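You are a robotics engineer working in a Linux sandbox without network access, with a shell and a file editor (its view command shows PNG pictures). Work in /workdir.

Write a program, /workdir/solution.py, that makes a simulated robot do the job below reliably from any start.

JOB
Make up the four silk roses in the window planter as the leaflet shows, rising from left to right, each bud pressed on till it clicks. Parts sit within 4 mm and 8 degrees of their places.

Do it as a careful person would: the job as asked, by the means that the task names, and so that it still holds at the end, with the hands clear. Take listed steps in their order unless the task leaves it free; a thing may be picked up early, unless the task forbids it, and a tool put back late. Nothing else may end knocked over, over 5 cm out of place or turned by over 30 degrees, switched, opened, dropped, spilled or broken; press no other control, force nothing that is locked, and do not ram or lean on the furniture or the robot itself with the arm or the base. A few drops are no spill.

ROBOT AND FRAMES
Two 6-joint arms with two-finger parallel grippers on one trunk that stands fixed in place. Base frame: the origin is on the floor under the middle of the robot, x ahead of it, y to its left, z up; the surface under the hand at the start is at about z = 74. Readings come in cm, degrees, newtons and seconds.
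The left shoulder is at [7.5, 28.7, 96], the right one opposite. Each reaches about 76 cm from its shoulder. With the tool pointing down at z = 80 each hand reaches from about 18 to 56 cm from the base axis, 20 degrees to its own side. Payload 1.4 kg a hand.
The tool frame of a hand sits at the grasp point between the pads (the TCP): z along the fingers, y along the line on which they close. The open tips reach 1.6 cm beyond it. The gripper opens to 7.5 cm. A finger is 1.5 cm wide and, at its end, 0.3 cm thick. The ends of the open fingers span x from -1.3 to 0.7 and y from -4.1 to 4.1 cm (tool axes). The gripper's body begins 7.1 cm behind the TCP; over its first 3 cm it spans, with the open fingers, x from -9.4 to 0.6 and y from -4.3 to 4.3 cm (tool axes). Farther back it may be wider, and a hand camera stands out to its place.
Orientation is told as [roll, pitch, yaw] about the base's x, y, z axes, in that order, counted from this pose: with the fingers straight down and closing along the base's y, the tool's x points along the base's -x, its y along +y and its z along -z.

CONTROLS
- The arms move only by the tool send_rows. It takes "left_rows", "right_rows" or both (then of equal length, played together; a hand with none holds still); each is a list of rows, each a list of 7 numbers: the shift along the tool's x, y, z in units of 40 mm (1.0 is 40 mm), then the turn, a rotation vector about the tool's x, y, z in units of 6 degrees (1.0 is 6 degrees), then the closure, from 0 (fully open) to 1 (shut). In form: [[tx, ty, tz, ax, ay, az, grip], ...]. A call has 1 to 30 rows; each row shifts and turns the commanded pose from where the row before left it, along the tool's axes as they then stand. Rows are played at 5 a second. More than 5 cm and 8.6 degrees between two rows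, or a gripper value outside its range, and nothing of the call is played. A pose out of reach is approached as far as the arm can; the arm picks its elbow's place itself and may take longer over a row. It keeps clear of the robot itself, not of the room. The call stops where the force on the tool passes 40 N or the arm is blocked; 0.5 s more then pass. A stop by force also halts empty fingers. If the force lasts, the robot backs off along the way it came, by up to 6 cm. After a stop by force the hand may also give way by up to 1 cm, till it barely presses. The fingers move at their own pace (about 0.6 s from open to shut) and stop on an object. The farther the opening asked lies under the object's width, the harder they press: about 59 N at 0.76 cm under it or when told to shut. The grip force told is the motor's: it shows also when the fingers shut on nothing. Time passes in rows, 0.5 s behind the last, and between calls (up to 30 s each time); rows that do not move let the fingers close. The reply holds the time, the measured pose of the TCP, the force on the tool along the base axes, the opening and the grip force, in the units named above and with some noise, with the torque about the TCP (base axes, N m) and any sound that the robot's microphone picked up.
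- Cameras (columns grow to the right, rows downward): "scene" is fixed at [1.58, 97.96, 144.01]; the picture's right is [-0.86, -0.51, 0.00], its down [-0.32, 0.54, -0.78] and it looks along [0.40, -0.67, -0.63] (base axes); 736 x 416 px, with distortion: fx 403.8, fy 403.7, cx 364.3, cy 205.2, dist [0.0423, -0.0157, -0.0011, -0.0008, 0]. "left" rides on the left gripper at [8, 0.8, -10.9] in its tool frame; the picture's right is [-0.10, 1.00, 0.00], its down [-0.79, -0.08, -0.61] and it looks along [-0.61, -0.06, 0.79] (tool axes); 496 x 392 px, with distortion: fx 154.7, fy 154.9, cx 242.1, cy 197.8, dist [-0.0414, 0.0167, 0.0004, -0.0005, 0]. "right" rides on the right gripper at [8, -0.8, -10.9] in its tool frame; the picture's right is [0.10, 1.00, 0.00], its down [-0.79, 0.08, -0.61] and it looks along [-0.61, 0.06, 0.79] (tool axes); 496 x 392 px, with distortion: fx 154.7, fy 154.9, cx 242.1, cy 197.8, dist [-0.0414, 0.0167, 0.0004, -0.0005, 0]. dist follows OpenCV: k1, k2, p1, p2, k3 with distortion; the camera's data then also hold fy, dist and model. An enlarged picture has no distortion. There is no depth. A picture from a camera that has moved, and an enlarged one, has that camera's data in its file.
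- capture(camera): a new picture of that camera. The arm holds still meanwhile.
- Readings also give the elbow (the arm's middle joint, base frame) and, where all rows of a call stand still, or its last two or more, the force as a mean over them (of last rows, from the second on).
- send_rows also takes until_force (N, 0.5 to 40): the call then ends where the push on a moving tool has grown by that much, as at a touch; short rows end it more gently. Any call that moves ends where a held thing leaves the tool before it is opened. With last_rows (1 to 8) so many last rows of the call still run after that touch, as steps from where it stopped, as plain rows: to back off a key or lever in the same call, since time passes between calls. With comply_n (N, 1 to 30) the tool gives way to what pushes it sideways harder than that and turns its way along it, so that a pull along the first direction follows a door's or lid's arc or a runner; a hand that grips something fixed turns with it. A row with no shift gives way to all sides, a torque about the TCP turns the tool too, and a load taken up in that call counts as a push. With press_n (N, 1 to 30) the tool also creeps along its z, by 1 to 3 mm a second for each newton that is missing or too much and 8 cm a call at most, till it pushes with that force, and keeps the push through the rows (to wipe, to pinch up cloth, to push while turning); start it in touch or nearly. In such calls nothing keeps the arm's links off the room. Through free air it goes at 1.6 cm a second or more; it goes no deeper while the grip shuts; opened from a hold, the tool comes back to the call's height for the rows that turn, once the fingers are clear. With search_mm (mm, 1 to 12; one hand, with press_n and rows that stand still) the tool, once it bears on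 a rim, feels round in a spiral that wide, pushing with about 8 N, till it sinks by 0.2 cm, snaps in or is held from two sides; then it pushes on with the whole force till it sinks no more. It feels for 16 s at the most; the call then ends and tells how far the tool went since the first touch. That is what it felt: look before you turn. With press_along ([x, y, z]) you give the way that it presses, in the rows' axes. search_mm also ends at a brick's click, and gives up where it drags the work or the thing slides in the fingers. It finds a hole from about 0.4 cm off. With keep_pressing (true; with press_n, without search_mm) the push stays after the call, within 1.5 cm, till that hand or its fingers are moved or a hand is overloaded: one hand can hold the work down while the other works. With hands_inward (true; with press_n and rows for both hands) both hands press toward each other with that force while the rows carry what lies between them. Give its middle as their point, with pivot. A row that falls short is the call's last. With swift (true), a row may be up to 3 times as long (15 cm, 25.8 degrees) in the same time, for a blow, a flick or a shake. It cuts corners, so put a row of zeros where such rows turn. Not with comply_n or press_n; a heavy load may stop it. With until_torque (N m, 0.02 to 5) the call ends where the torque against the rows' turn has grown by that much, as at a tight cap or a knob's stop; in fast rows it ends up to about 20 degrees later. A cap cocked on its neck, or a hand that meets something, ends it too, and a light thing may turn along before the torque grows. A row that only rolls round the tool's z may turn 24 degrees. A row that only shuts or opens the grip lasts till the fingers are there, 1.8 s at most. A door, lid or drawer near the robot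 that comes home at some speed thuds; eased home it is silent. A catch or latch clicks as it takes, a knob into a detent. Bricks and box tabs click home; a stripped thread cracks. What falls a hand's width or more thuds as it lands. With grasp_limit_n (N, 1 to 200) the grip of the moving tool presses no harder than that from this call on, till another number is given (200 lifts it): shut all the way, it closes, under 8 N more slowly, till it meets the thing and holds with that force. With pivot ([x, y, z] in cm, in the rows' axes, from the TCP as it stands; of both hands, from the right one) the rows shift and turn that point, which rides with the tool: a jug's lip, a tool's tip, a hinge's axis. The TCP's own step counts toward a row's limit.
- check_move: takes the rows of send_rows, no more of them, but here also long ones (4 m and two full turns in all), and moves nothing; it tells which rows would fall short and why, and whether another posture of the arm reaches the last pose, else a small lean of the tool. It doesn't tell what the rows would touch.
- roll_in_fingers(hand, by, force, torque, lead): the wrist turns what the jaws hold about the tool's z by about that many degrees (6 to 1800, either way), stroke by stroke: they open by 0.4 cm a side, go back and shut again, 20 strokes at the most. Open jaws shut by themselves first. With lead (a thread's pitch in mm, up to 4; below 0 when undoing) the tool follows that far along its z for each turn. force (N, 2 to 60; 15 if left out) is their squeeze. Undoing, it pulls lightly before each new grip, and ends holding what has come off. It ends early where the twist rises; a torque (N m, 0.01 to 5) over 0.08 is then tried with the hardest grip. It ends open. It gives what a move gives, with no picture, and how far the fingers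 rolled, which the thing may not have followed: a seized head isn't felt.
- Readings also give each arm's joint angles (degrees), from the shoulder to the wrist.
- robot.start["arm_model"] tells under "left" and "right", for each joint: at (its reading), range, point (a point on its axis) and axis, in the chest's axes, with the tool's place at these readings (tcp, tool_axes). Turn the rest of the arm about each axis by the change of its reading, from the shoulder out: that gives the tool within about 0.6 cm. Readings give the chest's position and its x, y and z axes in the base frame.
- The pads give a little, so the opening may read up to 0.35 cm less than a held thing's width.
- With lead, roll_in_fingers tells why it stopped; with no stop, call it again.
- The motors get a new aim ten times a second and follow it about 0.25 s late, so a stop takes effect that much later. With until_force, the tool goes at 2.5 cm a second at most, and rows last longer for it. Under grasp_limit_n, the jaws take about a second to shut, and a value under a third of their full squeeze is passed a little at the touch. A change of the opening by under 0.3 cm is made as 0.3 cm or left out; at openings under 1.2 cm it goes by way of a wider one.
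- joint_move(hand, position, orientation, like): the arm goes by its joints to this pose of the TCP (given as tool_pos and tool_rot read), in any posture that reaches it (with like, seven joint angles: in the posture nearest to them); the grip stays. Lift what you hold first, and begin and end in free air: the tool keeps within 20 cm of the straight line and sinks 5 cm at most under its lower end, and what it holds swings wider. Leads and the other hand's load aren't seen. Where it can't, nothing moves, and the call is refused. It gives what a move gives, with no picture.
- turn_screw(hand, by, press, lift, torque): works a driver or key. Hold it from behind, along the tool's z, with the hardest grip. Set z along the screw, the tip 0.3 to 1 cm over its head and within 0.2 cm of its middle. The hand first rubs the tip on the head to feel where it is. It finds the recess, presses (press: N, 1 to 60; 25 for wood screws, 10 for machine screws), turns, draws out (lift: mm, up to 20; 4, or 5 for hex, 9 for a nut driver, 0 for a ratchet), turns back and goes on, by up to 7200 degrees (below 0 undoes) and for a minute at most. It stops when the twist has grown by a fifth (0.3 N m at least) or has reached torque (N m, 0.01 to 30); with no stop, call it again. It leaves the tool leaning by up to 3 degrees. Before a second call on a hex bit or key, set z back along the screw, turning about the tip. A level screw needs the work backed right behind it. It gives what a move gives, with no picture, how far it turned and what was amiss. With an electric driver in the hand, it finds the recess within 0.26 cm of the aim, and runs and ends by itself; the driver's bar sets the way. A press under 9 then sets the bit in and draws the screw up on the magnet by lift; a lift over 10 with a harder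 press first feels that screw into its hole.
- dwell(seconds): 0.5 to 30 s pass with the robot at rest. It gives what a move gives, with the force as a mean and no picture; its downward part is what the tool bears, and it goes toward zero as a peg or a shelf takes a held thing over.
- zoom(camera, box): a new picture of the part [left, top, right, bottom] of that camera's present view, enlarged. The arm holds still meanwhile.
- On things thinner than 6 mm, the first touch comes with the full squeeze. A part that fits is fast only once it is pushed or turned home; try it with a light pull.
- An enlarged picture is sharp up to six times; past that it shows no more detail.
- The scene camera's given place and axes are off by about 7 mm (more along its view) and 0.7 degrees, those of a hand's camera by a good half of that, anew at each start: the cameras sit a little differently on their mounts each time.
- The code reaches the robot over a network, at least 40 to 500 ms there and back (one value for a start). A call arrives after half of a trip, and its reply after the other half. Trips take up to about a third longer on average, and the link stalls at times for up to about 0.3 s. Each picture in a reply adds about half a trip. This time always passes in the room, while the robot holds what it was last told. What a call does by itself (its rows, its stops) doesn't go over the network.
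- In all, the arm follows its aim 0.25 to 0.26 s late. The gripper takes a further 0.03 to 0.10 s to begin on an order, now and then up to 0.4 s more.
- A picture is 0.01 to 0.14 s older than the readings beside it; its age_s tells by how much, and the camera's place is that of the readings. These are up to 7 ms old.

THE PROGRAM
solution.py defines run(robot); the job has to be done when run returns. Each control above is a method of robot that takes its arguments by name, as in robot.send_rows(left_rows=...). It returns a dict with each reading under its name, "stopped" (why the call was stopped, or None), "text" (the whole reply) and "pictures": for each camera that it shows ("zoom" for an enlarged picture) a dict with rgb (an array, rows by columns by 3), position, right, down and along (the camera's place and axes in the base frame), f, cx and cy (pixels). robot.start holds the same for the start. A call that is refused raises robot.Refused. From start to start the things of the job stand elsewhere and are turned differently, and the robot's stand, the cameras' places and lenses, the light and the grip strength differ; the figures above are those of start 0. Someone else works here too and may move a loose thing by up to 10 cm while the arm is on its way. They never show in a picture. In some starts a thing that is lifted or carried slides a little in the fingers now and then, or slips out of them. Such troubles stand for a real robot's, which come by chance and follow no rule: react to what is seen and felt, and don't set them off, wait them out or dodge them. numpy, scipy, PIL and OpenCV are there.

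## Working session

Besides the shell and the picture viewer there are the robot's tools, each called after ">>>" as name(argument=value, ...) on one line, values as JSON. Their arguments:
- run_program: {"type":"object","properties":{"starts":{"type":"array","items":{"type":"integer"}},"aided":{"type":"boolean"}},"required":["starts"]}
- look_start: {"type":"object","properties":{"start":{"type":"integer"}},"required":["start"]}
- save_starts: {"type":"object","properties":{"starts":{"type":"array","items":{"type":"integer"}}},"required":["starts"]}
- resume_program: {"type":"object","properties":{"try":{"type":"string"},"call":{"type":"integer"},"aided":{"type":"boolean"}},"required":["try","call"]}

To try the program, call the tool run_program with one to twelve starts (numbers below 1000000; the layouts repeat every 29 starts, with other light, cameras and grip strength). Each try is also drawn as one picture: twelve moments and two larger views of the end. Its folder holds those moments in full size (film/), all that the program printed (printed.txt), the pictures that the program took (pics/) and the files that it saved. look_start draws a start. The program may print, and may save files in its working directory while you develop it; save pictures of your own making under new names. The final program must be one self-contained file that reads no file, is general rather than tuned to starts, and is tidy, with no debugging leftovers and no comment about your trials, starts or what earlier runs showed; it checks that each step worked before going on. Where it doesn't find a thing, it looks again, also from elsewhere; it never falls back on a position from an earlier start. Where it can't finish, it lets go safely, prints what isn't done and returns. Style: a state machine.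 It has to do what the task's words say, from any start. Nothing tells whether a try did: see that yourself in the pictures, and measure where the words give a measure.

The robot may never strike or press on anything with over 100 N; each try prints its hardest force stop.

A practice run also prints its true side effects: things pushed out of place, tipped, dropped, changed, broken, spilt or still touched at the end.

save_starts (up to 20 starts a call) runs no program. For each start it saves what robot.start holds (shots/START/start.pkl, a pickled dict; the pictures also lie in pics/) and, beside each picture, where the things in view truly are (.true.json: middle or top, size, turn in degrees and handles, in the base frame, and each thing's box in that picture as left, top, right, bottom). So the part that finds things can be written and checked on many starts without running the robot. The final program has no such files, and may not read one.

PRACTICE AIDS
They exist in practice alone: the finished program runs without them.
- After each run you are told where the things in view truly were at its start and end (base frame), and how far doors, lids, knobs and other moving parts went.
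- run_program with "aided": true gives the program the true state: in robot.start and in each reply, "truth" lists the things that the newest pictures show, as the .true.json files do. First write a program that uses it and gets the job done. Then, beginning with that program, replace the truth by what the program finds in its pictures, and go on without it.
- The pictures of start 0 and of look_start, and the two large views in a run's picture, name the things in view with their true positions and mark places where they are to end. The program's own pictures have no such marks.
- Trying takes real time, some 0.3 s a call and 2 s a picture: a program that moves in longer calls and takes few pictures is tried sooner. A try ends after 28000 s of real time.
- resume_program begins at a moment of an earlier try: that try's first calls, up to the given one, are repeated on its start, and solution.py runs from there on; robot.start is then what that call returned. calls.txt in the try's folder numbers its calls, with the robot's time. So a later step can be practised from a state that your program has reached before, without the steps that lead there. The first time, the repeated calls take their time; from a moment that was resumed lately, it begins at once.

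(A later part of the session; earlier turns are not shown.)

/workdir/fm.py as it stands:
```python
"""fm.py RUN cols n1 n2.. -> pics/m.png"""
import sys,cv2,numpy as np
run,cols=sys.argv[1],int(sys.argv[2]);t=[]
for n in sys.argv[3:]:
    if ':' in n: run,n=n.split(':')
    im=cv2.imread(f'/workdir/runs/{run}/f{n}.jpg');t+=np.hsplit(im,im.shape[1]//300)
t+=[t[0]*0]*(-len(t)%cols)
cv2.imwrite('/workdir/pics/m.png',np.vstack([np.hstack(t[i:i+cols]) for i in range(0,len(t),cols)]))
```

```bash
cd /workdir; awk '/done 13/{f=0} /done 15/{f=1} f' runs/012_start8/log.txt | grep -vE "^ see|^== (PICK|CARRY|THREAD|RELEASE)" | cut -c1-170
```

```text
== CHOOSE call 223 t 439 cpu 38 done 15
choose calyx [33.37 16.82 74.95] tilt 0.00 left 2.14
confirm <0.94 11.1/11.3 d0.13 #76> [ 0.13 -0.08 -0.04]
poise [ 0.18 -0.13  0.01]
poise [ 0.06 -0.05  0.01]
confirm <0.81 9.9/11.5 8.9/11.1 d0.11 #77> [-0.05  0.03  0.15]
at grasp [0.12 0.02 0.04]
gripped 3.13 [0.13 0.02 0.05]
hold <0.81 2.2/2.2 d0.15 #79> [ 0.38 -0.11 -0.22] at [-0.41 -0.21  0.75]
carry True [40.63 13.04 91.5 ] [-26.51   4.51 112.66  28.65   1.43   2.75]
poise [0.01 0.1  0.01]
== AIM call 237 t 480 cpu 39 done 15
hold <0.86 8.0/9.1 2.4/2.6 d0.02 #82> [1.36 0.43 2.51] at [-0.42 -0.19  0.8 ]
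 pair <0.85 8.3/9.3 d0.12 #83> <0.94 13.6/13.9 d0.14 #84> [ 0.02 -0.01 -0.01] [-0.08  0.07 -0.12] sight [ 10.71  -7.37 -13.67]
 pair <0.78 2.4/2.6 d0.15 #85> <0.93 11.1/11.4 d0.15 #86> [-0.06  0.07  0.08] [-0.09 -0.03 -0.1 ] sight [ 10.97  23.15 -15.05]
 offset [ 0.02 -0.   -0.25] res 0.00
aim off [-0.03 -0.1  -0.22] 0.42
poise [-0.11  0.08 -0.  ]
poise [ 0.04 -0.01  0.02]
thread -0.70 [ 0.03 -0.01  0.19] [0.5 0.3 1.1]
thread -1.30 [-0.01  0.02  0.05] [1.2 0.6 2.1]
thread -2.20 [ 0.01 -0.03  0.11] [0.3 0.  0.9]
thread -3.50 [ 0.24 -0.09  0.26] [0.4 0.4 1.3]
 pair <0.89 8.3/8.8 d0.13 #87> <0.94 23.4/24.5 d0.13 #88> [-0.05  0.09 -0.16] [-0.05  0.11 -0.11] sight [ 10.56  -7.25 -13.05]
 pair <0.90 8.1/8.5 d0.14 #89> <0.96 13.1/13.2 d0.14 #90> [-0.06 -0.03 -0.13] [-0.09 -0.02 -0.09] sight [ 10.97  23.16 -14.97]
 offset [-0.01  0.03  0.04] res 0.01
sits [-0.01  0.03  0.04]
== CHOOSE call 250 t 498 cpu 40 done 16
choose yellow petal ring [57.99  3.38 75.35] tilt 0.00 left 0.45
confirm <0.95 15.4/15.7 d0.12 #91> [ 0.07 -0.02  0.04]
poise [ 0.07  0.06 -0.06]
confirm <0.95 15.3/15.6 14.4/15.2 d0.11 #92> [-0.    0.05  0.03]
at grasp [-0.17 -0.05 -0.11]
gripped 5.44 [-0.05  0.02 -0.  ]
hold <0.95 11.5/11.5 d0.14 #94> [-0.01 -0.04  0.05] at [-0.33 -0.05  0.75]
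carry True [40.78 37.04 87.1 ] [ 16.92   3.17 122.48  25.25  17.07  31.23]
poise [-0.18  0.07 -0.02]
== AIM call 264 t 537 cpu 41 done 16
hold <0.96 11.4/11.5 9.0/9.1 d0.05 #97> [-0.48  0.11  0.43] at [-0.1  -0.01  0.93]
 pair <0.95 11.4/11.5 d0.11 #98> <0.92 15.8/16.6 d0.13 #99> [ 0.02 -0.01 -0.01] [-0.14  0.02 -0.17] sight [ 12.1   -4.97 -13.09]
 pair <0.93 9.0/9.1 d0.14 #100> <0.92 17.3/18.3 d0.14 #101> [ 0.02 -0.05  0.02] [-0.35  0.08  0.  ] sight [  3.9   22.86 -14.51]
 offset [-0.37  0.11  0.02] res 0.01
aim off [-0.1  -0.04  0.31] 0.66
poise [-0.17 -0.04 -0.02]
poise [0.01 0.07 0.  ]
thread -0.70 [-0.02  0.06  0.03] [-0.3 -0.4  1.9]
thread -1.30 [-0.    0.12  0.01] [-0.6  0.2  0.5]
thread -1.90 [0.16 0.13 0.17] [ 0.1 -0.1  1.7]
 pair <0.95 14.8/15.1 d0.11 #102> <0.88 8.9/9.6 d0.13 #103> [-0.19  0.08 -0.07] [-0.12  0.04 -0.11] sight [ 12.11  -5.14 -13.07]
 pair <0.94 12.2/12.5 d0.13 #104> <0.88 14.2/15.6 d0.14 #105> [-0.35 -0.05  0.02] [-0.34  0.08 -0.01] sight [  3.89  22.81 -14.52]
 offset [-0.01 -0.01  0.05] res 0.00
sits [-0.01 -0.01  0.05]
== CHOOSE call 276 t 553 cpu 41 done 17
choose violet petal ring [ 58.75 -18.66  75.22] tilt 0.00 right 0.55
confirm <0.96 15.0/15.1 d0.13 #106> [-0.09 -0.1   0.07]
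poise [-0.12 -0.01 -0.21]
poise [ 0.14  0.04 -0.  ]
confirm <0.96 14.9/15.1 14.3/14.7 d0.11 #107> [-0.06  0.05  0.06]
at grasp [-0.24  0.01 -0.09]
gripped 5.29 [-0.14 -0.03 -0.02]
hold <0.96 11.0/11.0 d0.14 #109> [-0.13  0.06  0.17] at [-0.06  0.02  0.87]
carry True [40.63 13.04 93.1 ] [50.   34.84 70.33 33.12 -3.29  0.17]
poise [ 0.08  0.   -0.06]
== AIM call 290 t 593 cpu 42 done 17
hold <0.97 10.8/10.8 9.2/9.3 d0.07 #112> [ 0.53 -0.33 -0.27] at [-0.05 -0.    0.89]
 pair <0.95 10.8/10.9 d0.12 #113> <0.92 13.4/14.1 d0.13 #114> [-0.01 -0.01  0.  ] [-0.12  0.   -0.12] sight [  7.15  11.24 -11.06]
 pair <0.94 9.2/9.3 d0.14 #115> <0.89 13.2/14.2 d0.14 #116> [-0.05  0.01 -0.12] [-0.11 -0.04 -0.24] sight [ 24.69  -6.3  -14.01]
 offset [-0.14 -0.04 -0.07] res 0.00
aim off [-0.26 -0.02  0.01] 0.68
poise [-0.04 -0.06 -0.13]
poise [-0.   -0.    0.08]
thread -0.70 [ 0.1   0.01 -0.11] [0.  0.3 0.1]
thread -1.30 [0.02 0.13 0.09] [3.1 2.5 1. ]
thread -1.90 [0.12 0.17 0.21] [1.5 2.  0.4]
 pair <0.96 14.6/14.7 d0.11 #117> <0.92 8.5/8.8 d0.13 #118> [-0.12 -0.07 -0.08] [-0.09 -0.03 -0.12] sight [  7.2   10.99 -11.13]
 pair <0.96 13.9/14.0 d0.14 #119> <0.82 15.5/18.2 d0.14 #120> [-0.15  0.05 -0.23] [-0.11 -0.04 -0.21] sight [ 24.7   -6.29 -13.99]
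 offset [-0.04 -0.07  0.07] res 0.00
sits [-0.04 -0.07  0.07]
== CHOOSE call 302 t 609 cpu 43 done 18
choose yellow bud [23.66 -2.35 75.91] tilt 0.00 left 3.50
confirm <0.93 11.3/11.7 d0.11 #121> [ 0.18 -0.15  0.06]
poise [ 0.18 -0.3  -0.06]
poise [ 0.1  -0.09 -0.04]
confirm <0.92 11.1/11.8 11.1/11.8 d0.09 #122> [0.08 0.04 0.06]
at grasp [-0.11  0.09 -0.01]
gripped 3.04 [-0.1   0.07  0.02]
hold <0.93 8.6/8.7 d0.10 #124> [ 0.56  2.26 -0.36] at [ 0.04 -0.04  1.25]
carry True [40.78 37.04 87.7 ] [ 14.92  -1.92 123.96  23.29  10.46  18.1 ]
poise [-0.37 -0.06 -0.03]
poise [-0.04  0.02 -0.05]
== AIM call 318 t 660 cpu 44 done 18
hold <0.93 5.0/5.2 5.9/6.2 d0.03 #127> [ 0.43 -1.24 -0.28] at [0.09 0.06 1.22]
 pair <0.89 5.1/5.2 d0.11 #128> <0.90 17.1/18.4 d0.12 #129> [-0.01  0.   -0.01] [-0.21  0.02 -0.11] sight [ 12.86  -2.22 -13.38]
 pair <0.88 6.0/6.3 d0.14 #130> <0.92 14.0/14.7 d0.14 #131> [-0.14  0.05  0.16] [-0.39  0.08  0.04] sight [  8.97  24.15 -14.66]
 offset [-0.25  0.03 -0.09] res 0.01
aim off [-0.22 -0.06 -0.04] 1.18
poise [-0.02  0.01 -0.  ]
thread -0.70 [0.02 0.06 0.05] [ 0.  -0.1  1.5]
thread -1.30 [0.26 0.07 0.26] [0.2 0.4 3.6]
== PRESS call 323 t 667 cpu 44 done 18
press 6 [ 0.07 -0.   -0.22] [-1.4  0.1  7. ] 3.04
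press 9 [-0.02  0.   -0.31] [ 1.2  1.1 11.7] 3.04
press 12 [-0.15 -0.05 -0.45] [-1.3 -0.9 13.8] 3.04
SOUND heard: snap
press 15 [-0.35 -0.13 -0.63] [-0.3  0.7 18.1] 3.04
press 18 [-0.67 -0.12 -0.93] [-0.8 -0.5 20.1] 3.04
press 21 [-0.84 -0.17 -1.25] [-0.4  0.7 22.5] 3.04
press 24 [-0.86 -0.22 -1.34] [-0.5  1.3 26.7] 3.04
press 27 [-0.93 -0.16 -1.39] [ 1.1 -0.2 29.6] 3.04
press 30 [-1.01 -0.18 -1.5 ] [-0.4 -0.4 32.5] 3.04
 pair <0.82 3.7/4.1 d0.14 #132> <0.91 16.7/17.9 d0.12 #133> [-0.13  0.09 -0.2 ] [-0.2   0.11 -0.03] sight [ 12.84  -1.95 -13.29]
 pair <0.84 3.7/3.9 d0.14 #134> <0.92 15.5/16.3 d0.14 #135> [-0.34  0.04 -0.14] [-0.35  0.07  0.04] sight [  8.89  23.97 -14.84]
 offset [-0.02  0.02  0.16] res 0.01
sits [-0.02  0.02  0.16]
== CHOOSE call 338 t 684 cpu 44 done 19
choose violet bud [ 34.14 -11.73  75.87] tilt 0.00 left 3.50
confirm <0.92 11.3/11.8 d0.11 #136> [ 0.09 -0.13  0.04]
poise [ 0.13 -0.17 -0.26]
poise [ 0.05 -0.08 -0.19]
poise [-0.01 -0.12 -0.1 ]
confirm <0.84 10.4/11.7 9.8/11.8 d0.09 #137> [0.02 0.11 0.11]
at grasp [-0.33  0.04 -0.32]
gripped 3.04 [-0.3  -0.02 -0.28]
hold <0.94 9.3/9.5 d0.10 #139> [ 0.64 -0.23 -0.44] at [ 0.21 -0.04  1.76]
carry True [40.63 13.04 93.7 ] [-26.74   3.09 102.87  39.8    1.38   2.93]
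poise [-0.29  0.06  0.02]
poise [ 0.    0.03 -0.03]
== AIM call 354 t 732 cpu 45 done 19
hold <0.96 5.7/5.7 8.5/8.6 d0.03 #142> [-0.44  0.03 -0.6 ] at [ 0.13 -0.01  1.83]
 pair <0.90 5.7/5.8 d0.11 #143> <0.93 19.9/21.0 d0.12 #144> [ 0.04 -0.03 -0.02] [-0.1   0.11 -0.08] sight [ 10.74  -7.22 -14.39]
 pair <0.93 8.4/8.5 d0.13 #145> <0.89 17.1/18.8 d0.13 #146> [-0.14  0.19  0.12] [-0.2   0.06 -0.1 ] sight [ 13.87  19.68 -12.25]
 offset [ 0.04  0.02 -0.31] res 0.01
aim off [-0.07  0.01 -0.26] 0.17
poise [-0.03 -0.04 -0.01]
thread -0.70 [-0.03  0.    0.01] [ 0.9 -1.1  1.3]
thread -1.30 [ 0.29 -0.21  0.32] [0.8 0.  2.4]
== PRESS call 359 t 739 cpu 45 done 19
press 6 [ 0.11 -0.17 -0.2 ] [ 0.5 -0.3  8.1] 3.04
press 9 [ 0.18 -0.15 -0.29] [ 0.1  0.3 12.2] 3.04
press 12 [ 0.07 -0.14 -0.47] [-1.   0.6 14.1] 3.04
SOUND heard: snap
press 15 [-0.04 -0.09 -0.62] [-1.6  0.7 16.7] 3.04
press 18 [-0.3  -0.08 -0.94] [-0.4  0.5 19.1] 3.04
press 21 [-0.47 -0.14 -1.31] [ 0.5  1.  21.6] 3.04
press 24 [-0.51 -0.13 -1.37] [-0.8  0.2 25.1] 3.04
press 27 [-0.56 -0.04 -1.49] [-1.4  0.1 28.4] 3.04
press 30 [-0.66 -0.14 -1.55] [ 0.3  0.1 31.7] 3.04
 pair <0.83 3.5/3.8 d0.15 #147> <0.90 22.7/24.7 d0.12 #148> [-0.09  0.17 -0.27] [-0.11  0.13 -0.1 ] sight [ 10.51  -7.11 -13.79]
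 pair <0.82 4.4/4.8 d0.14 #149> <0.84 17.7/20.6 d0.14 #150> [-0.13  0.02 -0.24] [-0.21  0.06 -0.11] sight [ 13.89  19.67 -12.14]
 offset [-0.1   0.02  0.19] res 0.02
sits [-0.1   0.02  0.19]
== CHOOSE call 374 t 756 cpu 46 done 20
stopped by harness
END done 20 t 756.40 cpu 45.63
```

```bash
cd /workdir; python fm.py 012_start8 6 82 97 127 142 129 131 132 134 147 149; echo '#4'; awk '/done 18/{f=1} f' runs/012_start4/log.txt | grep -vE "^== (PICK|CARRY|THREAD|RELEASE)" | cut -c1-170; echo '#10';  grep -E "^(thread| tremble|PRINT|choose|aim off| offset)" runs/012_start10/log.txt | head -42;  awk '/done 14/{f=1} f' runs/012_start10/log.txt | cut -c1-170
```

```text
#4
== CHOOSE call 317 t 803 cpu 40 done 18
choose yellow bud [33.71 -2.82 77.13] tilt 0.00 left 3.46
confirm <0.88 10.9/11.8 d0.11 #123> [ 0.12 -0.03  0.06]
poise [-0.36  0.52  0.02]
poise [ 0.13 -0.06  0.07]
poise [ 0.1   0.11 -0.14]
confirm <0.85 10.3/11.8 10.1/11.9 d0.10 #124> [-0.01  0.08  0.1 ]
at grasp [ 0.23  0.03 -0.21]
gripped 2.98 [ 0.24 -0.01 -0.11]
 see <0.93 8.1/8.2 d0.10 #125> [ 0.03 -0.05 -0.  ]
hold <0.93 8.1/8.2 d0.10 #126> [-1.37  0.73  0.67] at [-0.35 -0.05  1.41]
carry True [52.49 32.32 87.67] [ -1.53  23.13  92.42  34.41 -18.63 -36.12]
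poise [ 0.11 -0.28  0.19]
poise [ 0.09  0.03 -0.05]
== AIM call 333 t 857 cpu 41 done 18
 see <0.87 4.5/4.7 d0.12 #127> [ 0.06 -0.08 -0.02]
 see <0.83 2.5/2.5 d0.14 #128> [-0.15  0.05  0.04]
hold <0.90 4.5/4.7 2.5/2.5 d0.04 #129> [0.4  0.08 0.48] at [-0.33 -0.15  1.43]
 pair <0.85 4.4/4.7 d0.12 #130> <0.90 12.8/13.6 d0.12 #131> [-0. -0. -0.] [-0.08 -0.09 -0.09] sight [ 10.99   8.02 -13.95]
 pair <0.83 2.5/2.5 d0.14 #132> <0.53 2.5/4.3 d0.15 #133> [-0.14  0.06  0.04] [-0.03 -0.08 -0.22] sight [  3.79  34.56 -12.7 ]
 offset [ 0.13  0.06 -0.34] res 0.00
aim off [-0.02  0.11 -0.27] 0.24
poise [0.02 0.05 0.01]
thread -0.70 [0.58 0.05 0.88] [1.3 0.4 5.1]
 tremble [0.47 0.05 0.92] [-2.4 -0.4  0.3]
poise [0.04 0.08 0.07]
PRINT thread: the yellow bud is caught 1.2 cm above its seat
== RECOVER call 339 t 873 cpu 41 done 18
== AIM call 339 t 873 cpu 41 done 18
 see <0.89 4.6/4.6 d0.12 #134> [0.02 0.01 0.07]
 see <0.80 2.0/2.0 d0.14 #135> [-0.12  0.05  0.04]
hold <0.90 4.4/4.6 2.0/2.0 d0.04 #136> [ 0.34 -0.38  0.93] at [-0.38 -0.16  1.37]
 pair <0.86 4.4/4.6 d0.12 #137> <0.83 11.8/13.8 d0.12 #138> [-0. -0. -0.] [ 0.01 -0.1  -0.06] sight [ 10.95   7.86 -13.8 ]
 pair <0.81 2.1/2.1 d0.15 #139> <0.20 0.8/3.5 d0.15 #140> [-0.12  0.05  0.05] [ 0.05 -0.05 -0.14] sight [  3.77  34.52 -12.7 ]
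PRINT aim: the place for the yellow bud doesn't show
== RECOVER call 341 t 873 cpu 41 done 18
== AIM call 341 t 873 cpu 41 done 18
 see <0.87 4.5/4.7 d0.12 #141> [-0.01  0.02  0.02]
 see <0.81 2.1/2.1 d0.15 #142> [-0.1   0.04  0.04]
hold <0.91 4.4/4.6 2.1/2.1 d0.04 #143> [0.   0.28 0.89] at [-0.4  -0.14  1.37]
 pair <0.88 4.5/4.6 d0.12 #144> <0.83 11.8/13.7 d0.12 #145> [-0.    0.   -0.01] [-0.   -0.06 -0.06] sight [ 10.95   7.83 -13.81]
 pair <0.81 2.1/2.1 d0.14 #146> <0.18 0.7/3.4 d0.15 #147> [-0.09  0.06  0.03] [ 0.06 -0.05 -0.13] sight [  3.77  34.51 -12.69]
PRINT aim: the place for the yellow bud doesn't show
== RECOVER call 343 t 873 cpu 41 done 18
END done 18 t 872.90 cpu 41.48
#10
choose short stem [52.49 36.67 81.37] tilt 0.13 left 0.35
 offset [ 0.09  0.1  -0.11] res 0.02
aim off [ 0.14  0.06 -0.02] 1.42
thread -0.70 [ 0.2  -0.06  0.44] [-0.9  0.7  1.5]
thread -1.30 [ 0.21 -0.03  0.96] [ 0.6 -0.1  6.8]
 tremble [ 0.15 -0.11  0.95] [-0.8  0.7  3. ]
PRINT thread: the short stem is caught 3.2 cm above its seat
 offset [ 0.09 -0.03 -0.14] res 0.01
aim off [-0.25 -0.09 -0.13] 0.19
thread -0.70 [0.01 0.15 0.2 ] [ 2.  -0.5  1. ]
thread -1.30 [0.03 0.06 0.23] [ 0.2 -0.1  1.1]
thread -2.20 [-0.02 -0.02  0.29] [-1.5  0.2  1.3]
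thread -3.90 [-0.02 -0.01  0.18] [-3.2  0.5  1.8]
 offset [ 0.02 -0.    0.08] res 0.05
choose tallest stem [51.35 40.96 84.38] tilt 0.56 left 0.68
 offset [ 0.24 -0.17 -0.22] res 0.02
aim off [ 0.48 -0.24  0.1 ] 0.66
thread -0.70 [ 0.16 -0.01  0.31] [ 3.2 -1.9  2.5]
thread -1.30 [ 0.13 -0.04  0.87] [-1.8  0.7  0.3]
 tremble [ 0.04 -0.    0.72] [ 1.8 -0.6  1.3]
PRINT thread: the tallest stem is caught 3.0 cm above its seat
 offset [ 0.4  -0.08 -0.43] res 0.00
aim off [ 0.13  0.24 -0.37] 0.11
thread -0.70 [-0.02 -0.01 -0.62] [ 4.9 -3.3  1.1]
thread -1.30 [-0.08 -0.05 -0.16] [ 0.3 -0.1  0.5]
thread -2.20 [-0.03  0.04  0.05] [ 5.1 -3.4  0.8]
thread -3.90 [ 0.01 -0.01  0.29] [ 2.  -1.1  4.6]
 offset [0.02 0.07 0.2 ] res 0.02
choose leaf sprig [51.05 57.45 76.07] tilt 0.00 left 0.38
 offset [-0.08 -0.03  0.14] res 0.01
aim off [-0.23  0.01  0.01] 0.45
thread -0.70 [ 0.09 -0.04  0.15] [-2.4  1.2  1.2]
thread -1.30 [ 0.11 -0.08  0.31] [ 0.2 -0.1  1.4]
thread -2.20 [ 0.09 -0.06  0.09] [-0.3 -1.1  1. ]
thread -3.70 [ 0.16 -0.11  0.38] [0.7 0.5 0.7]
thread -5.20 [ 0.15 -0.08  0.15] [0.  0.9 0.9]
thread -6.40 [ 0.16 -0.11  0.23] [0.  0.  2.3]
thread -7.50 [ 0.15 -0.12  0.28] [0.4 0.5 0.1]
 offset [-0.01  0.02  0.25] res 0.03
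choose leaf sprig [34.59 29.   76.  ] tilt 0.00 left 1.33
 offset [ 0.14 -0.01  0.02] res 0.01
aim off [0.06 0.07 0.14] 1.30
== CHOOSE call 223 t 444 cpu 36 done 14
choose calyx [43.01 22.45 74.85] tilt 0.00 left 2.83
== PICK call 223 t 444 cpu 37 done 14
confirm <0.95 11.1/11.3 d0.13 #75> [0.15 0.32 0.04]
poise [-0.27 -0.09  0.01]
poise [-0.   -0.01 -0.23]
poise [ 0.02 -0.01  0.18]
confirm <0.90 10.1/11.3 10.6/11.3 d0.12 #76> [ 0.04 -0.04 -0.06]
at grasp [-0.03 -0.06 -0.06]
gripped 0.00 [0.37 0.27 0.06]
 see <0.00 0.0/4.7 d0.15 #77> [0. 0. 0.]
PRINT pick: the calyx doesn't show in the hand
== RECOVER call 234 t 472 cpu 37 done 14
== AIM call 234 t 472 cpu 37 done 14
 see <0.00 0.0/4.7 d0.15 #78> [0. 0. 0.]
PRINT aim: the calyx doesn't show in the hand
== RECOVER call 236 t 472 cpu 37 done 14
== AIM call 236 t 472 cpu 37 done 14
 see <0.00 0.0/4.7 d0.15 #79> [0. 0. 0.]
PRINT aim: the calyx doesn't show in the hand
== RECOVER call 238 t 472 cpu 37 done 14
END done 14 t 472.00 cpu 37.00
```

View /workdir/pics/m.png

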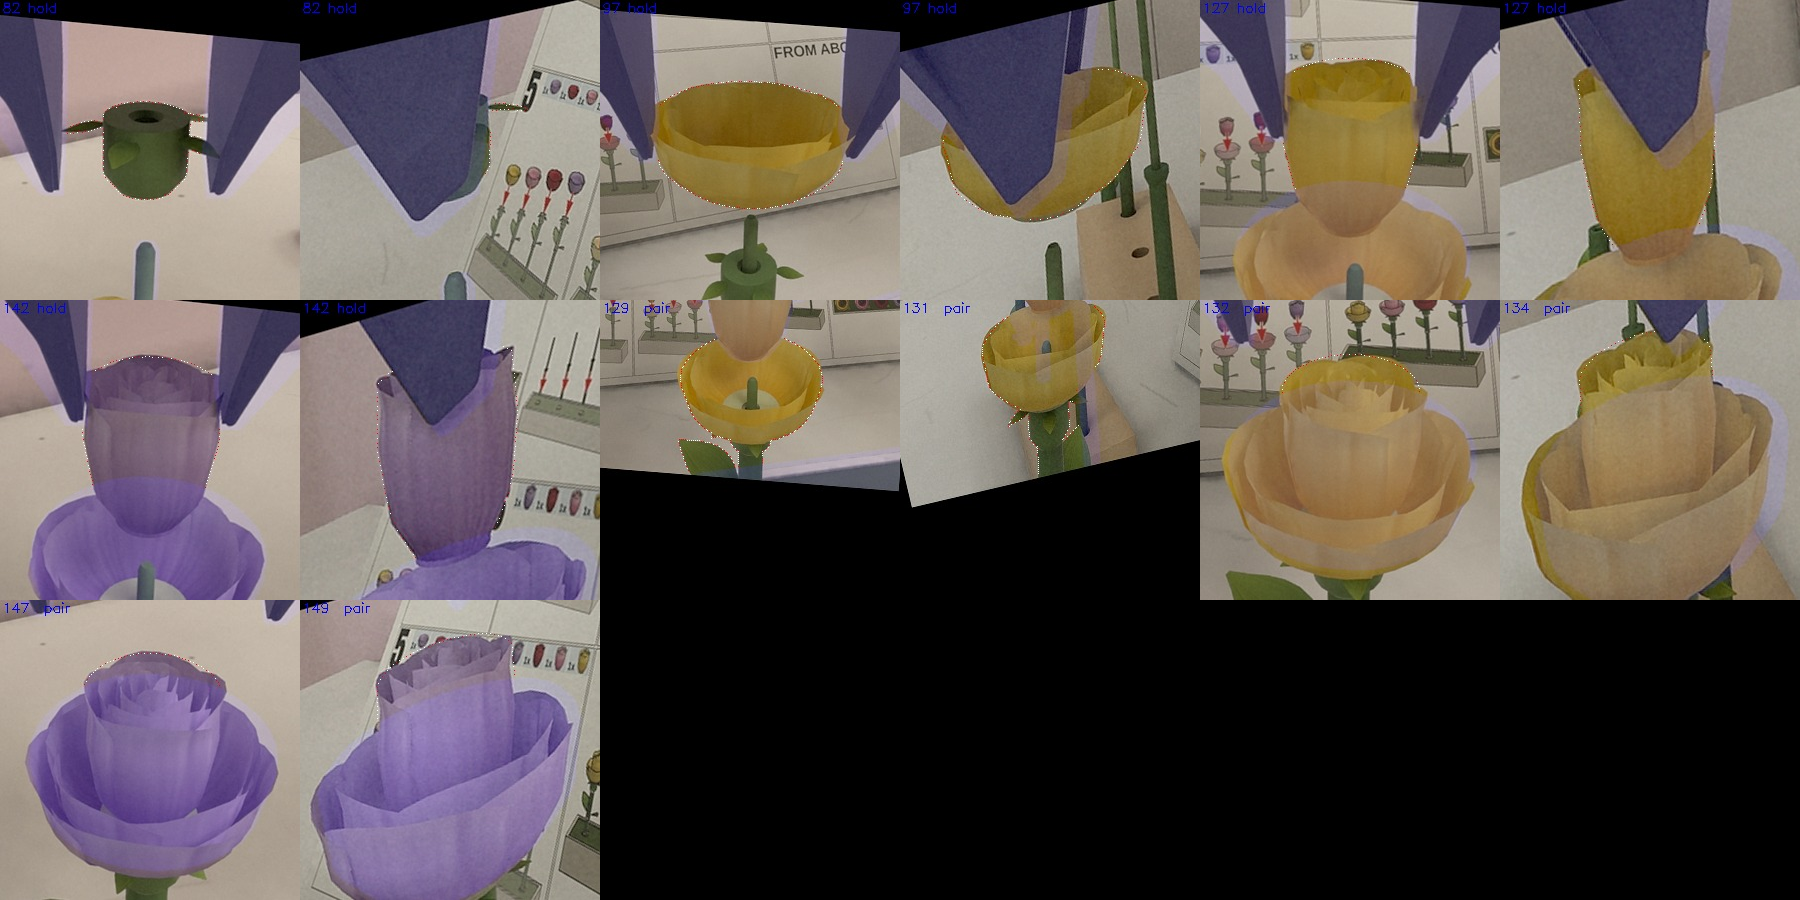

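```bash
cd /workdir && ls && wc -l src/*.py && cat src/00_head.py src/10_geom.py
```

```text
build.sh
dev
fm.py
mont.py
pics
resume.py
runs
shots
show.py
solution.py
src
start0
   21 src/00_head.py
  232 src/10_geom.py
  126 src/20_view.py
  237 src/25_shapes.py
  144 src/30_calib.py
  362 src/50_world.py
  126 src/60_arm.py
  233 src/70_plan.py
  283 src/80_job.py
 1764 total
"""Makes up the planter of four silk roses with two arms.

The robot first calibrates its arms from its own pictures and maps the table. A state machine
then takes the parts in the leaflet's order (stems, sprigs, calyxes, petal rings, buds), sets each
in its place by sight and touch, and checks it before it goes on. Parts that lie the wrong way up,
or out of reach of the hand that fits them, are first set down and taken anew.

Lengths are in cm and angles in radians; poses are 4 x 4 matrices in the base frame.
"""
import copy
import functools
import itertools
from dataclasses import dataclass, replace
from enum import Enum, auto

import cv2
import numpy as np
from scipy import ndimage
from scipy.spatial import cKDTree
from scipy.spatial.transform import Rotation

# ---------------------------------------------------------------------------------------------
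# Geometry
# ---------------------------------------------------------------------------------------------

DEG = np.pi / 180
X, Y, Z = np.eye(3)
TABLE_Z = 74.0
TOOL_DOWN = np.diag([-1.0, 1.0, -1.0])


def norm(v):
    return np.sqrt(np.einsum("...i,...i", v, v))


def unit(v):
    return np.asarray(v, float) / (norm(v)[..., None] + 1e-12)


def angle_between(a, b):
    return np.arccos(np.clip((unit(a) * unit(b)).sum(-1), -1, 1))


def wrapped(angle):
    return (angle + np.pi) % (2 * np.pi) - np.pi


def rot(vector):
    return cv2.Rodrigues(np.asarray(vector, float))[0]


def rotvec(R):
    return Rotation.from_matrix(R).as_rotvec()


def about(axis, angle):
    """Rotation about coordinate axis 0, 1 or 2, for one angle or an array of them."""
    i, j = (axis + 1) % 3, (axis + 2) % 3
    R = np.zeros(np.shape(angle) + (3, 3))
    R[..., axis, axis] = 1
    R[..., i, i] = R[..., j, j] = np.cos(angle)
    R[..., j, i] = np.sin(angle)
    R[..., i, j] = -R[..., j, i]
    return R


def swing(a, b):
    """The smallest rotation that takes direction a to direction b."""
    axis = np.cross(a, b)
    if norm(axis) < 1e-9:
        axis = np.cross(a, [0.6, 0.8, 0.1])
    return rot(unit(axis) * angle_between(a, b))


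def pose(R, p):
    T = np.zeros(np.broadcast_shapes(np.shape(R)[:-2], np.shape(p)[:-1]) + (4, 4))
    T[..., :3, :3], T[..., :3, 3], T[..., 3, 3] = R, p, 1
    return T


def inverse(T):
    R = T[..., :3, :3].swapaxes(-1, -2)
    return pose(R, -(R @ T[..., :3, 3:])[..., 0])


def shifted(T, by):
    return pose(T[..., :3, :3], T[..., :3, 3] + by)


def transform(T, points):
    """Points (one, or n x 3) carried by one pose or by each of a stack of poses."""
    points = np.asarray(points, float)
    if points.ndim == 1:
        return T[..., :3, :3] @ points + T[..., :3, 3]
    return points @ T[..., :3, :3].swapaxes(-1, -2) + T[..., None, :3, 3]


def straight(A, B, step=1.0, turn=5 * DEG):
    """Poses along the straight way from A to B, without A."""
    shift, spin = B[:3, 3] - A[:3, 3], rotvec(A[:3, :3].T @ B[:3, :3])
    n = int(max(norm(shift) / step, norm(spin) / turn)) + 1
    return np.array([pose(A[:3, :3] @ rot(spin * s), A[:3, 3] + shift * s)
                     for s in np.arange(1, n + 1) / n])


def lattice(low, high, step):
    """Points that fill a box, faces included."""
    axes = [np.linspace(a, b, int(np.ceil((b - a) / step - 1e-9)) + 1) for a, b in zip(low, high)]
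    return np.stack(np.meshgrid(*axes, indexing="ij"), -1).reshape(-1, 3)


def corners(low, high):
    return np.array(list(itertools.product(*zip(low, high))), float)


def thinned(points, count):
    """So many of the points, spread as widely as can be, beginning with the first."""
    chosen, distance = [0], np.full(len(points), np.inf)
    while len(chosen) < min(count, len(points)):
        distance = np.minimum(distance, norm(points - points[chosen[-1]]))
        chosen.append(distance.argmax())
    return points[chosen]


def lathe(profile, sides=32):
    """Circles about z, from (radius, height) pairs."""
    a = np.arange(sides) * 2 * np.pi / sides
    return np.concatenate([np.c_[r * np.cos(a), r * np.sin(a), np.full(sides, z)] for r, z in profile])


# ---------------------------------------------------------------------------------------------
# The arms: kinematics, and the errors between the motors' readings and the true hand
# ---------------------------------------------------------------------------------------------

SHOULDER = {"left": np.array([6.0, 30.0, 96.0]), "right": np.array([6.0, -30.0, 96.0])}
UPPER_ARM, FOREARM, FOREARM_BEND, WRIST_LINK, SHOULDER_LINK = 26.4, 25.23, 13.76 * DEG, 7.4, 2.0
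WRIST_TO_TCP = np.array([4.4, 0.0, 16.63])
# Joints: azimuth, shoulder, elbow, wrist pitch, wrist swing, roll.
JOINT_LOW = np.array([-140, -88, 32, -88, -88, -118]) * DEG
JOINT_HIGH = np.array([140, 118, 175, 88, 88, 118]) * DEG
JOINT_USUAL = np.array([0, 10, 90, 60, 0, 0]) * DEG
CAMERA_MOUNT = {"left": pose(rot(np.array([-28.41, -31.38, 91.83]) * DEG), [8.0, 0.79, -11.03]),
                "right": pose(rot(np.array([-30.54, -27.74, 81.17]) * DEG), [8.0, -0.79, -10.9])}


def link_frames(side, q, flaws=np.tile(np.eye(4), (5, 1, 1))):
    """Poses at the shoulder, the elbow, the wrist's two pivots and the TCP."""
    q = np.moveaxis(q, -1, 0)
    base = pose(np.eye(3), SHOULDER[side]) @ flaws[0] @ pose(about(2, q[0]), np.zeros(3))
    shoulder = base @ flaws[1] @ pose(about(1, q[1]), SHOULDER_LINK * X)
    elbow = shoulder @ pose(about(1, q[2] - FOREARM_BEND), UPPER_ARM * Z) @ flaws[2]
    pitch = elbow @ pose(about(1, q[3] + FOREARM_BEND), FOREARM * Z) @ flaws[3]
    wrist = pitch @ pose(about(0, q[4]), WRIST_LINK * Z) @ flaws[4] @ pose(about(2, q[5]), np.zeros(3))
    return shoulder, elbow, pitch, wrist, wrist @ pose(np.eye(3), WRIST_TO_TCP)


def forward(side, q):
    return link_frames(side, q)[-1]


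def joints_for(side, T):
    """Joint angles for TCP poses; the elbow comes out straight where a pose is out of reach."""
    R = T[..., :3, :3]
    w = T[..., :3, 3] - R @ WRIST_TO_TCP - SHOULDER[side]
    azimuth = np.arctan2(w[..., 1], w[..., 0])
    M = about(2, -azimuth) @ R
    pitch = np.arctan2(M[..., 0, 2], M[..., 2, 2]) % (2 * np.pi)
    out = norm(w[..., :2]) - SHOULDER_LINK - WRIST_LINK * np.sin(pitch)
    up = w[..., 2] - WRIST_LINK * np.cos(pitch)
    c = np.clip((out ** 2 + up ** 2 - UPPER_ARM ** 2 - FOREARM ** 2) / (2 * UPPER_ARM * FOREARM), -1, 1)
    bend = np.arccos(c)
    shoulder = np.arctan2(out, up) - np.arctan2(FOREARM * np.sin(bend), UPPER_ARM + FOREARM * c)
    elbow = bend + FOREARM_BEND
    return np.stack([azimuth, shoulder, elbow, pitch - shoulder - elbow,
                     -np.arcsin(np.clip(M[..., 1, 2], -1, 1)), np.arctan2(M[..., 1, 0], M[..., 1, 1])], -1)


def gravity_torques(side, q):
    """Rough torques (N m) of the links' weights about the joints."""
    shoulder, elbow, pitch, wrist, _ = link_frames(side, q)
    joints = [(shoulder, 1), (elbow, 1), (pitch, 1), (pitch @ pose(np.eye(3), WRIST_LINK * Z), 0), (wrist, 2)]
    weights = [(13.7, transform(shoulder, UPPER_ARM / 2 * Z)), (9.8, transform(elbow, FOREARM / 2 * Z)),
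               (4.6, transform(pitch, WRIST_LINK / 2 * Z)), (3.9, transform(wrist, 2 * Z)),
               (6.9, transform(wrist, [-0.5, 0, 8]))]
    torques = np.zeros(np.shape(q))
    for j, (frame, axis) in enumerate(joints):
        moment = sum(newtons * (centre - frame[..., :3, 3]) for newtons, centre in weights[j:])
        torques[..., j + 1] = (np.cross(Z, moment) * frame[..., :3, axis]).sum(-1) / 100
    return torques


class ArmModel:
    """Where the hand and its camera truly are, given the joint angles that the motors read."""

    # Rows of six: the joints' offsets, sag per N m, play and gain; then turn and shift of the camera,
    # of the arm's base and of its four links.
    USUAL = np.r_[np.zeros(6), np.array([0, 0.04, 0.12, 0.22, 0.35, 0]) * DEG,
                  np.array([0, 0, 0, 0.12, 0.15, 0.3]) * DEG, np.zeros(42)]
    SPREAD = np.r_[np.array([0.5, 0.6, 0.6, 3, 3, 3]) * DEG, np.array([1e-3, 0.03, 0.08, 0.2, 0.4, 1e-3]) * DEG,
                   np.array([1e-3, 0.03, 1e-3, 0.08, 0.12, 0.15]) * DEG, [0.002, 0.002, 0.003, 0.003, 0.006, 0.002],
                   np.repeat([0.35 * DEG, 0.35, 0.3 * DEG, 1.0] + [0.12 * DEG, 0.06] * 4, 3)]

    def __init__(self, side):
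        self.side = side
        self.fingers = np.eye(4)         # the TCP as the camera shows it, in the modelled TCP's frame
        self.white = np.ones(3)          # the table's colour in this hand's camera
        self.set_errors(self.USUAL)

    def set_errors(self, errors):
        self.errors = errors
        camera, *self.flaws = [pose(rot(row[:3]), row[3:]) for row in errors[24:].reshape(-1, 6)]
        self.mount = CAMERA_MOUNT[self.side] @ camera

    def move_world(self, T):
        """Carries everything that this model tells along by the rigid motion T."""
        base = pose(np.eye(3), SHOULDER[self.side])
        flaw = inverse(base) @ T @ base @ self.flaws[0]
        self.set_errors(np.r_[self.errors[:30], rotvec(flaw[:3, :3]), flaw[:3, 3], self.errors[36:]])

    def flange(self, q):
        offset, sag, play, gain = self.errors[:24].reshape(4, 6)
        load = gravity_torques(self.side, q)
        true = q + offset + sag * load + play * np.tanh(load / 0.05) + gain * (q - JOINT_USUAL)
        return link_frames(self.side, true, self.flaws)[-1]

    def tool(self, q):
        return self.flange(q) @ self.fingers

    def camera(self, q):
        return self.flange(q) @ self.mount

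    def camera_in_tool(self):
        return inverse(self.fingers) @ self.mount

    def posture(self, T):
        """The arm's true joint angles, roughly, with the hand truly at T."""
        return joints_for(self.side, shifted(T, -self.flaws[0][:3, 3]))

    def joints(self, T):
        """The readings at which the hand is truly at T."""
        goal = self.posture(T)
        q = goal - self.errors[:6]
        for _ in range(3):
            q = q + goal - self.posture(self.tool(q))
        return q

    def slack(self, T):
        """Angle left to the nearest joint limit at true poses T; negative where out of reach."""
        true = self.posture(T)
        q = true - self.errors[:6]
        return np.minimum(np.minimum(q - JOINT_LOW, JOINT_HIGH - q).min(-1), true[..., 2] - JOINT_LOW[2])
```

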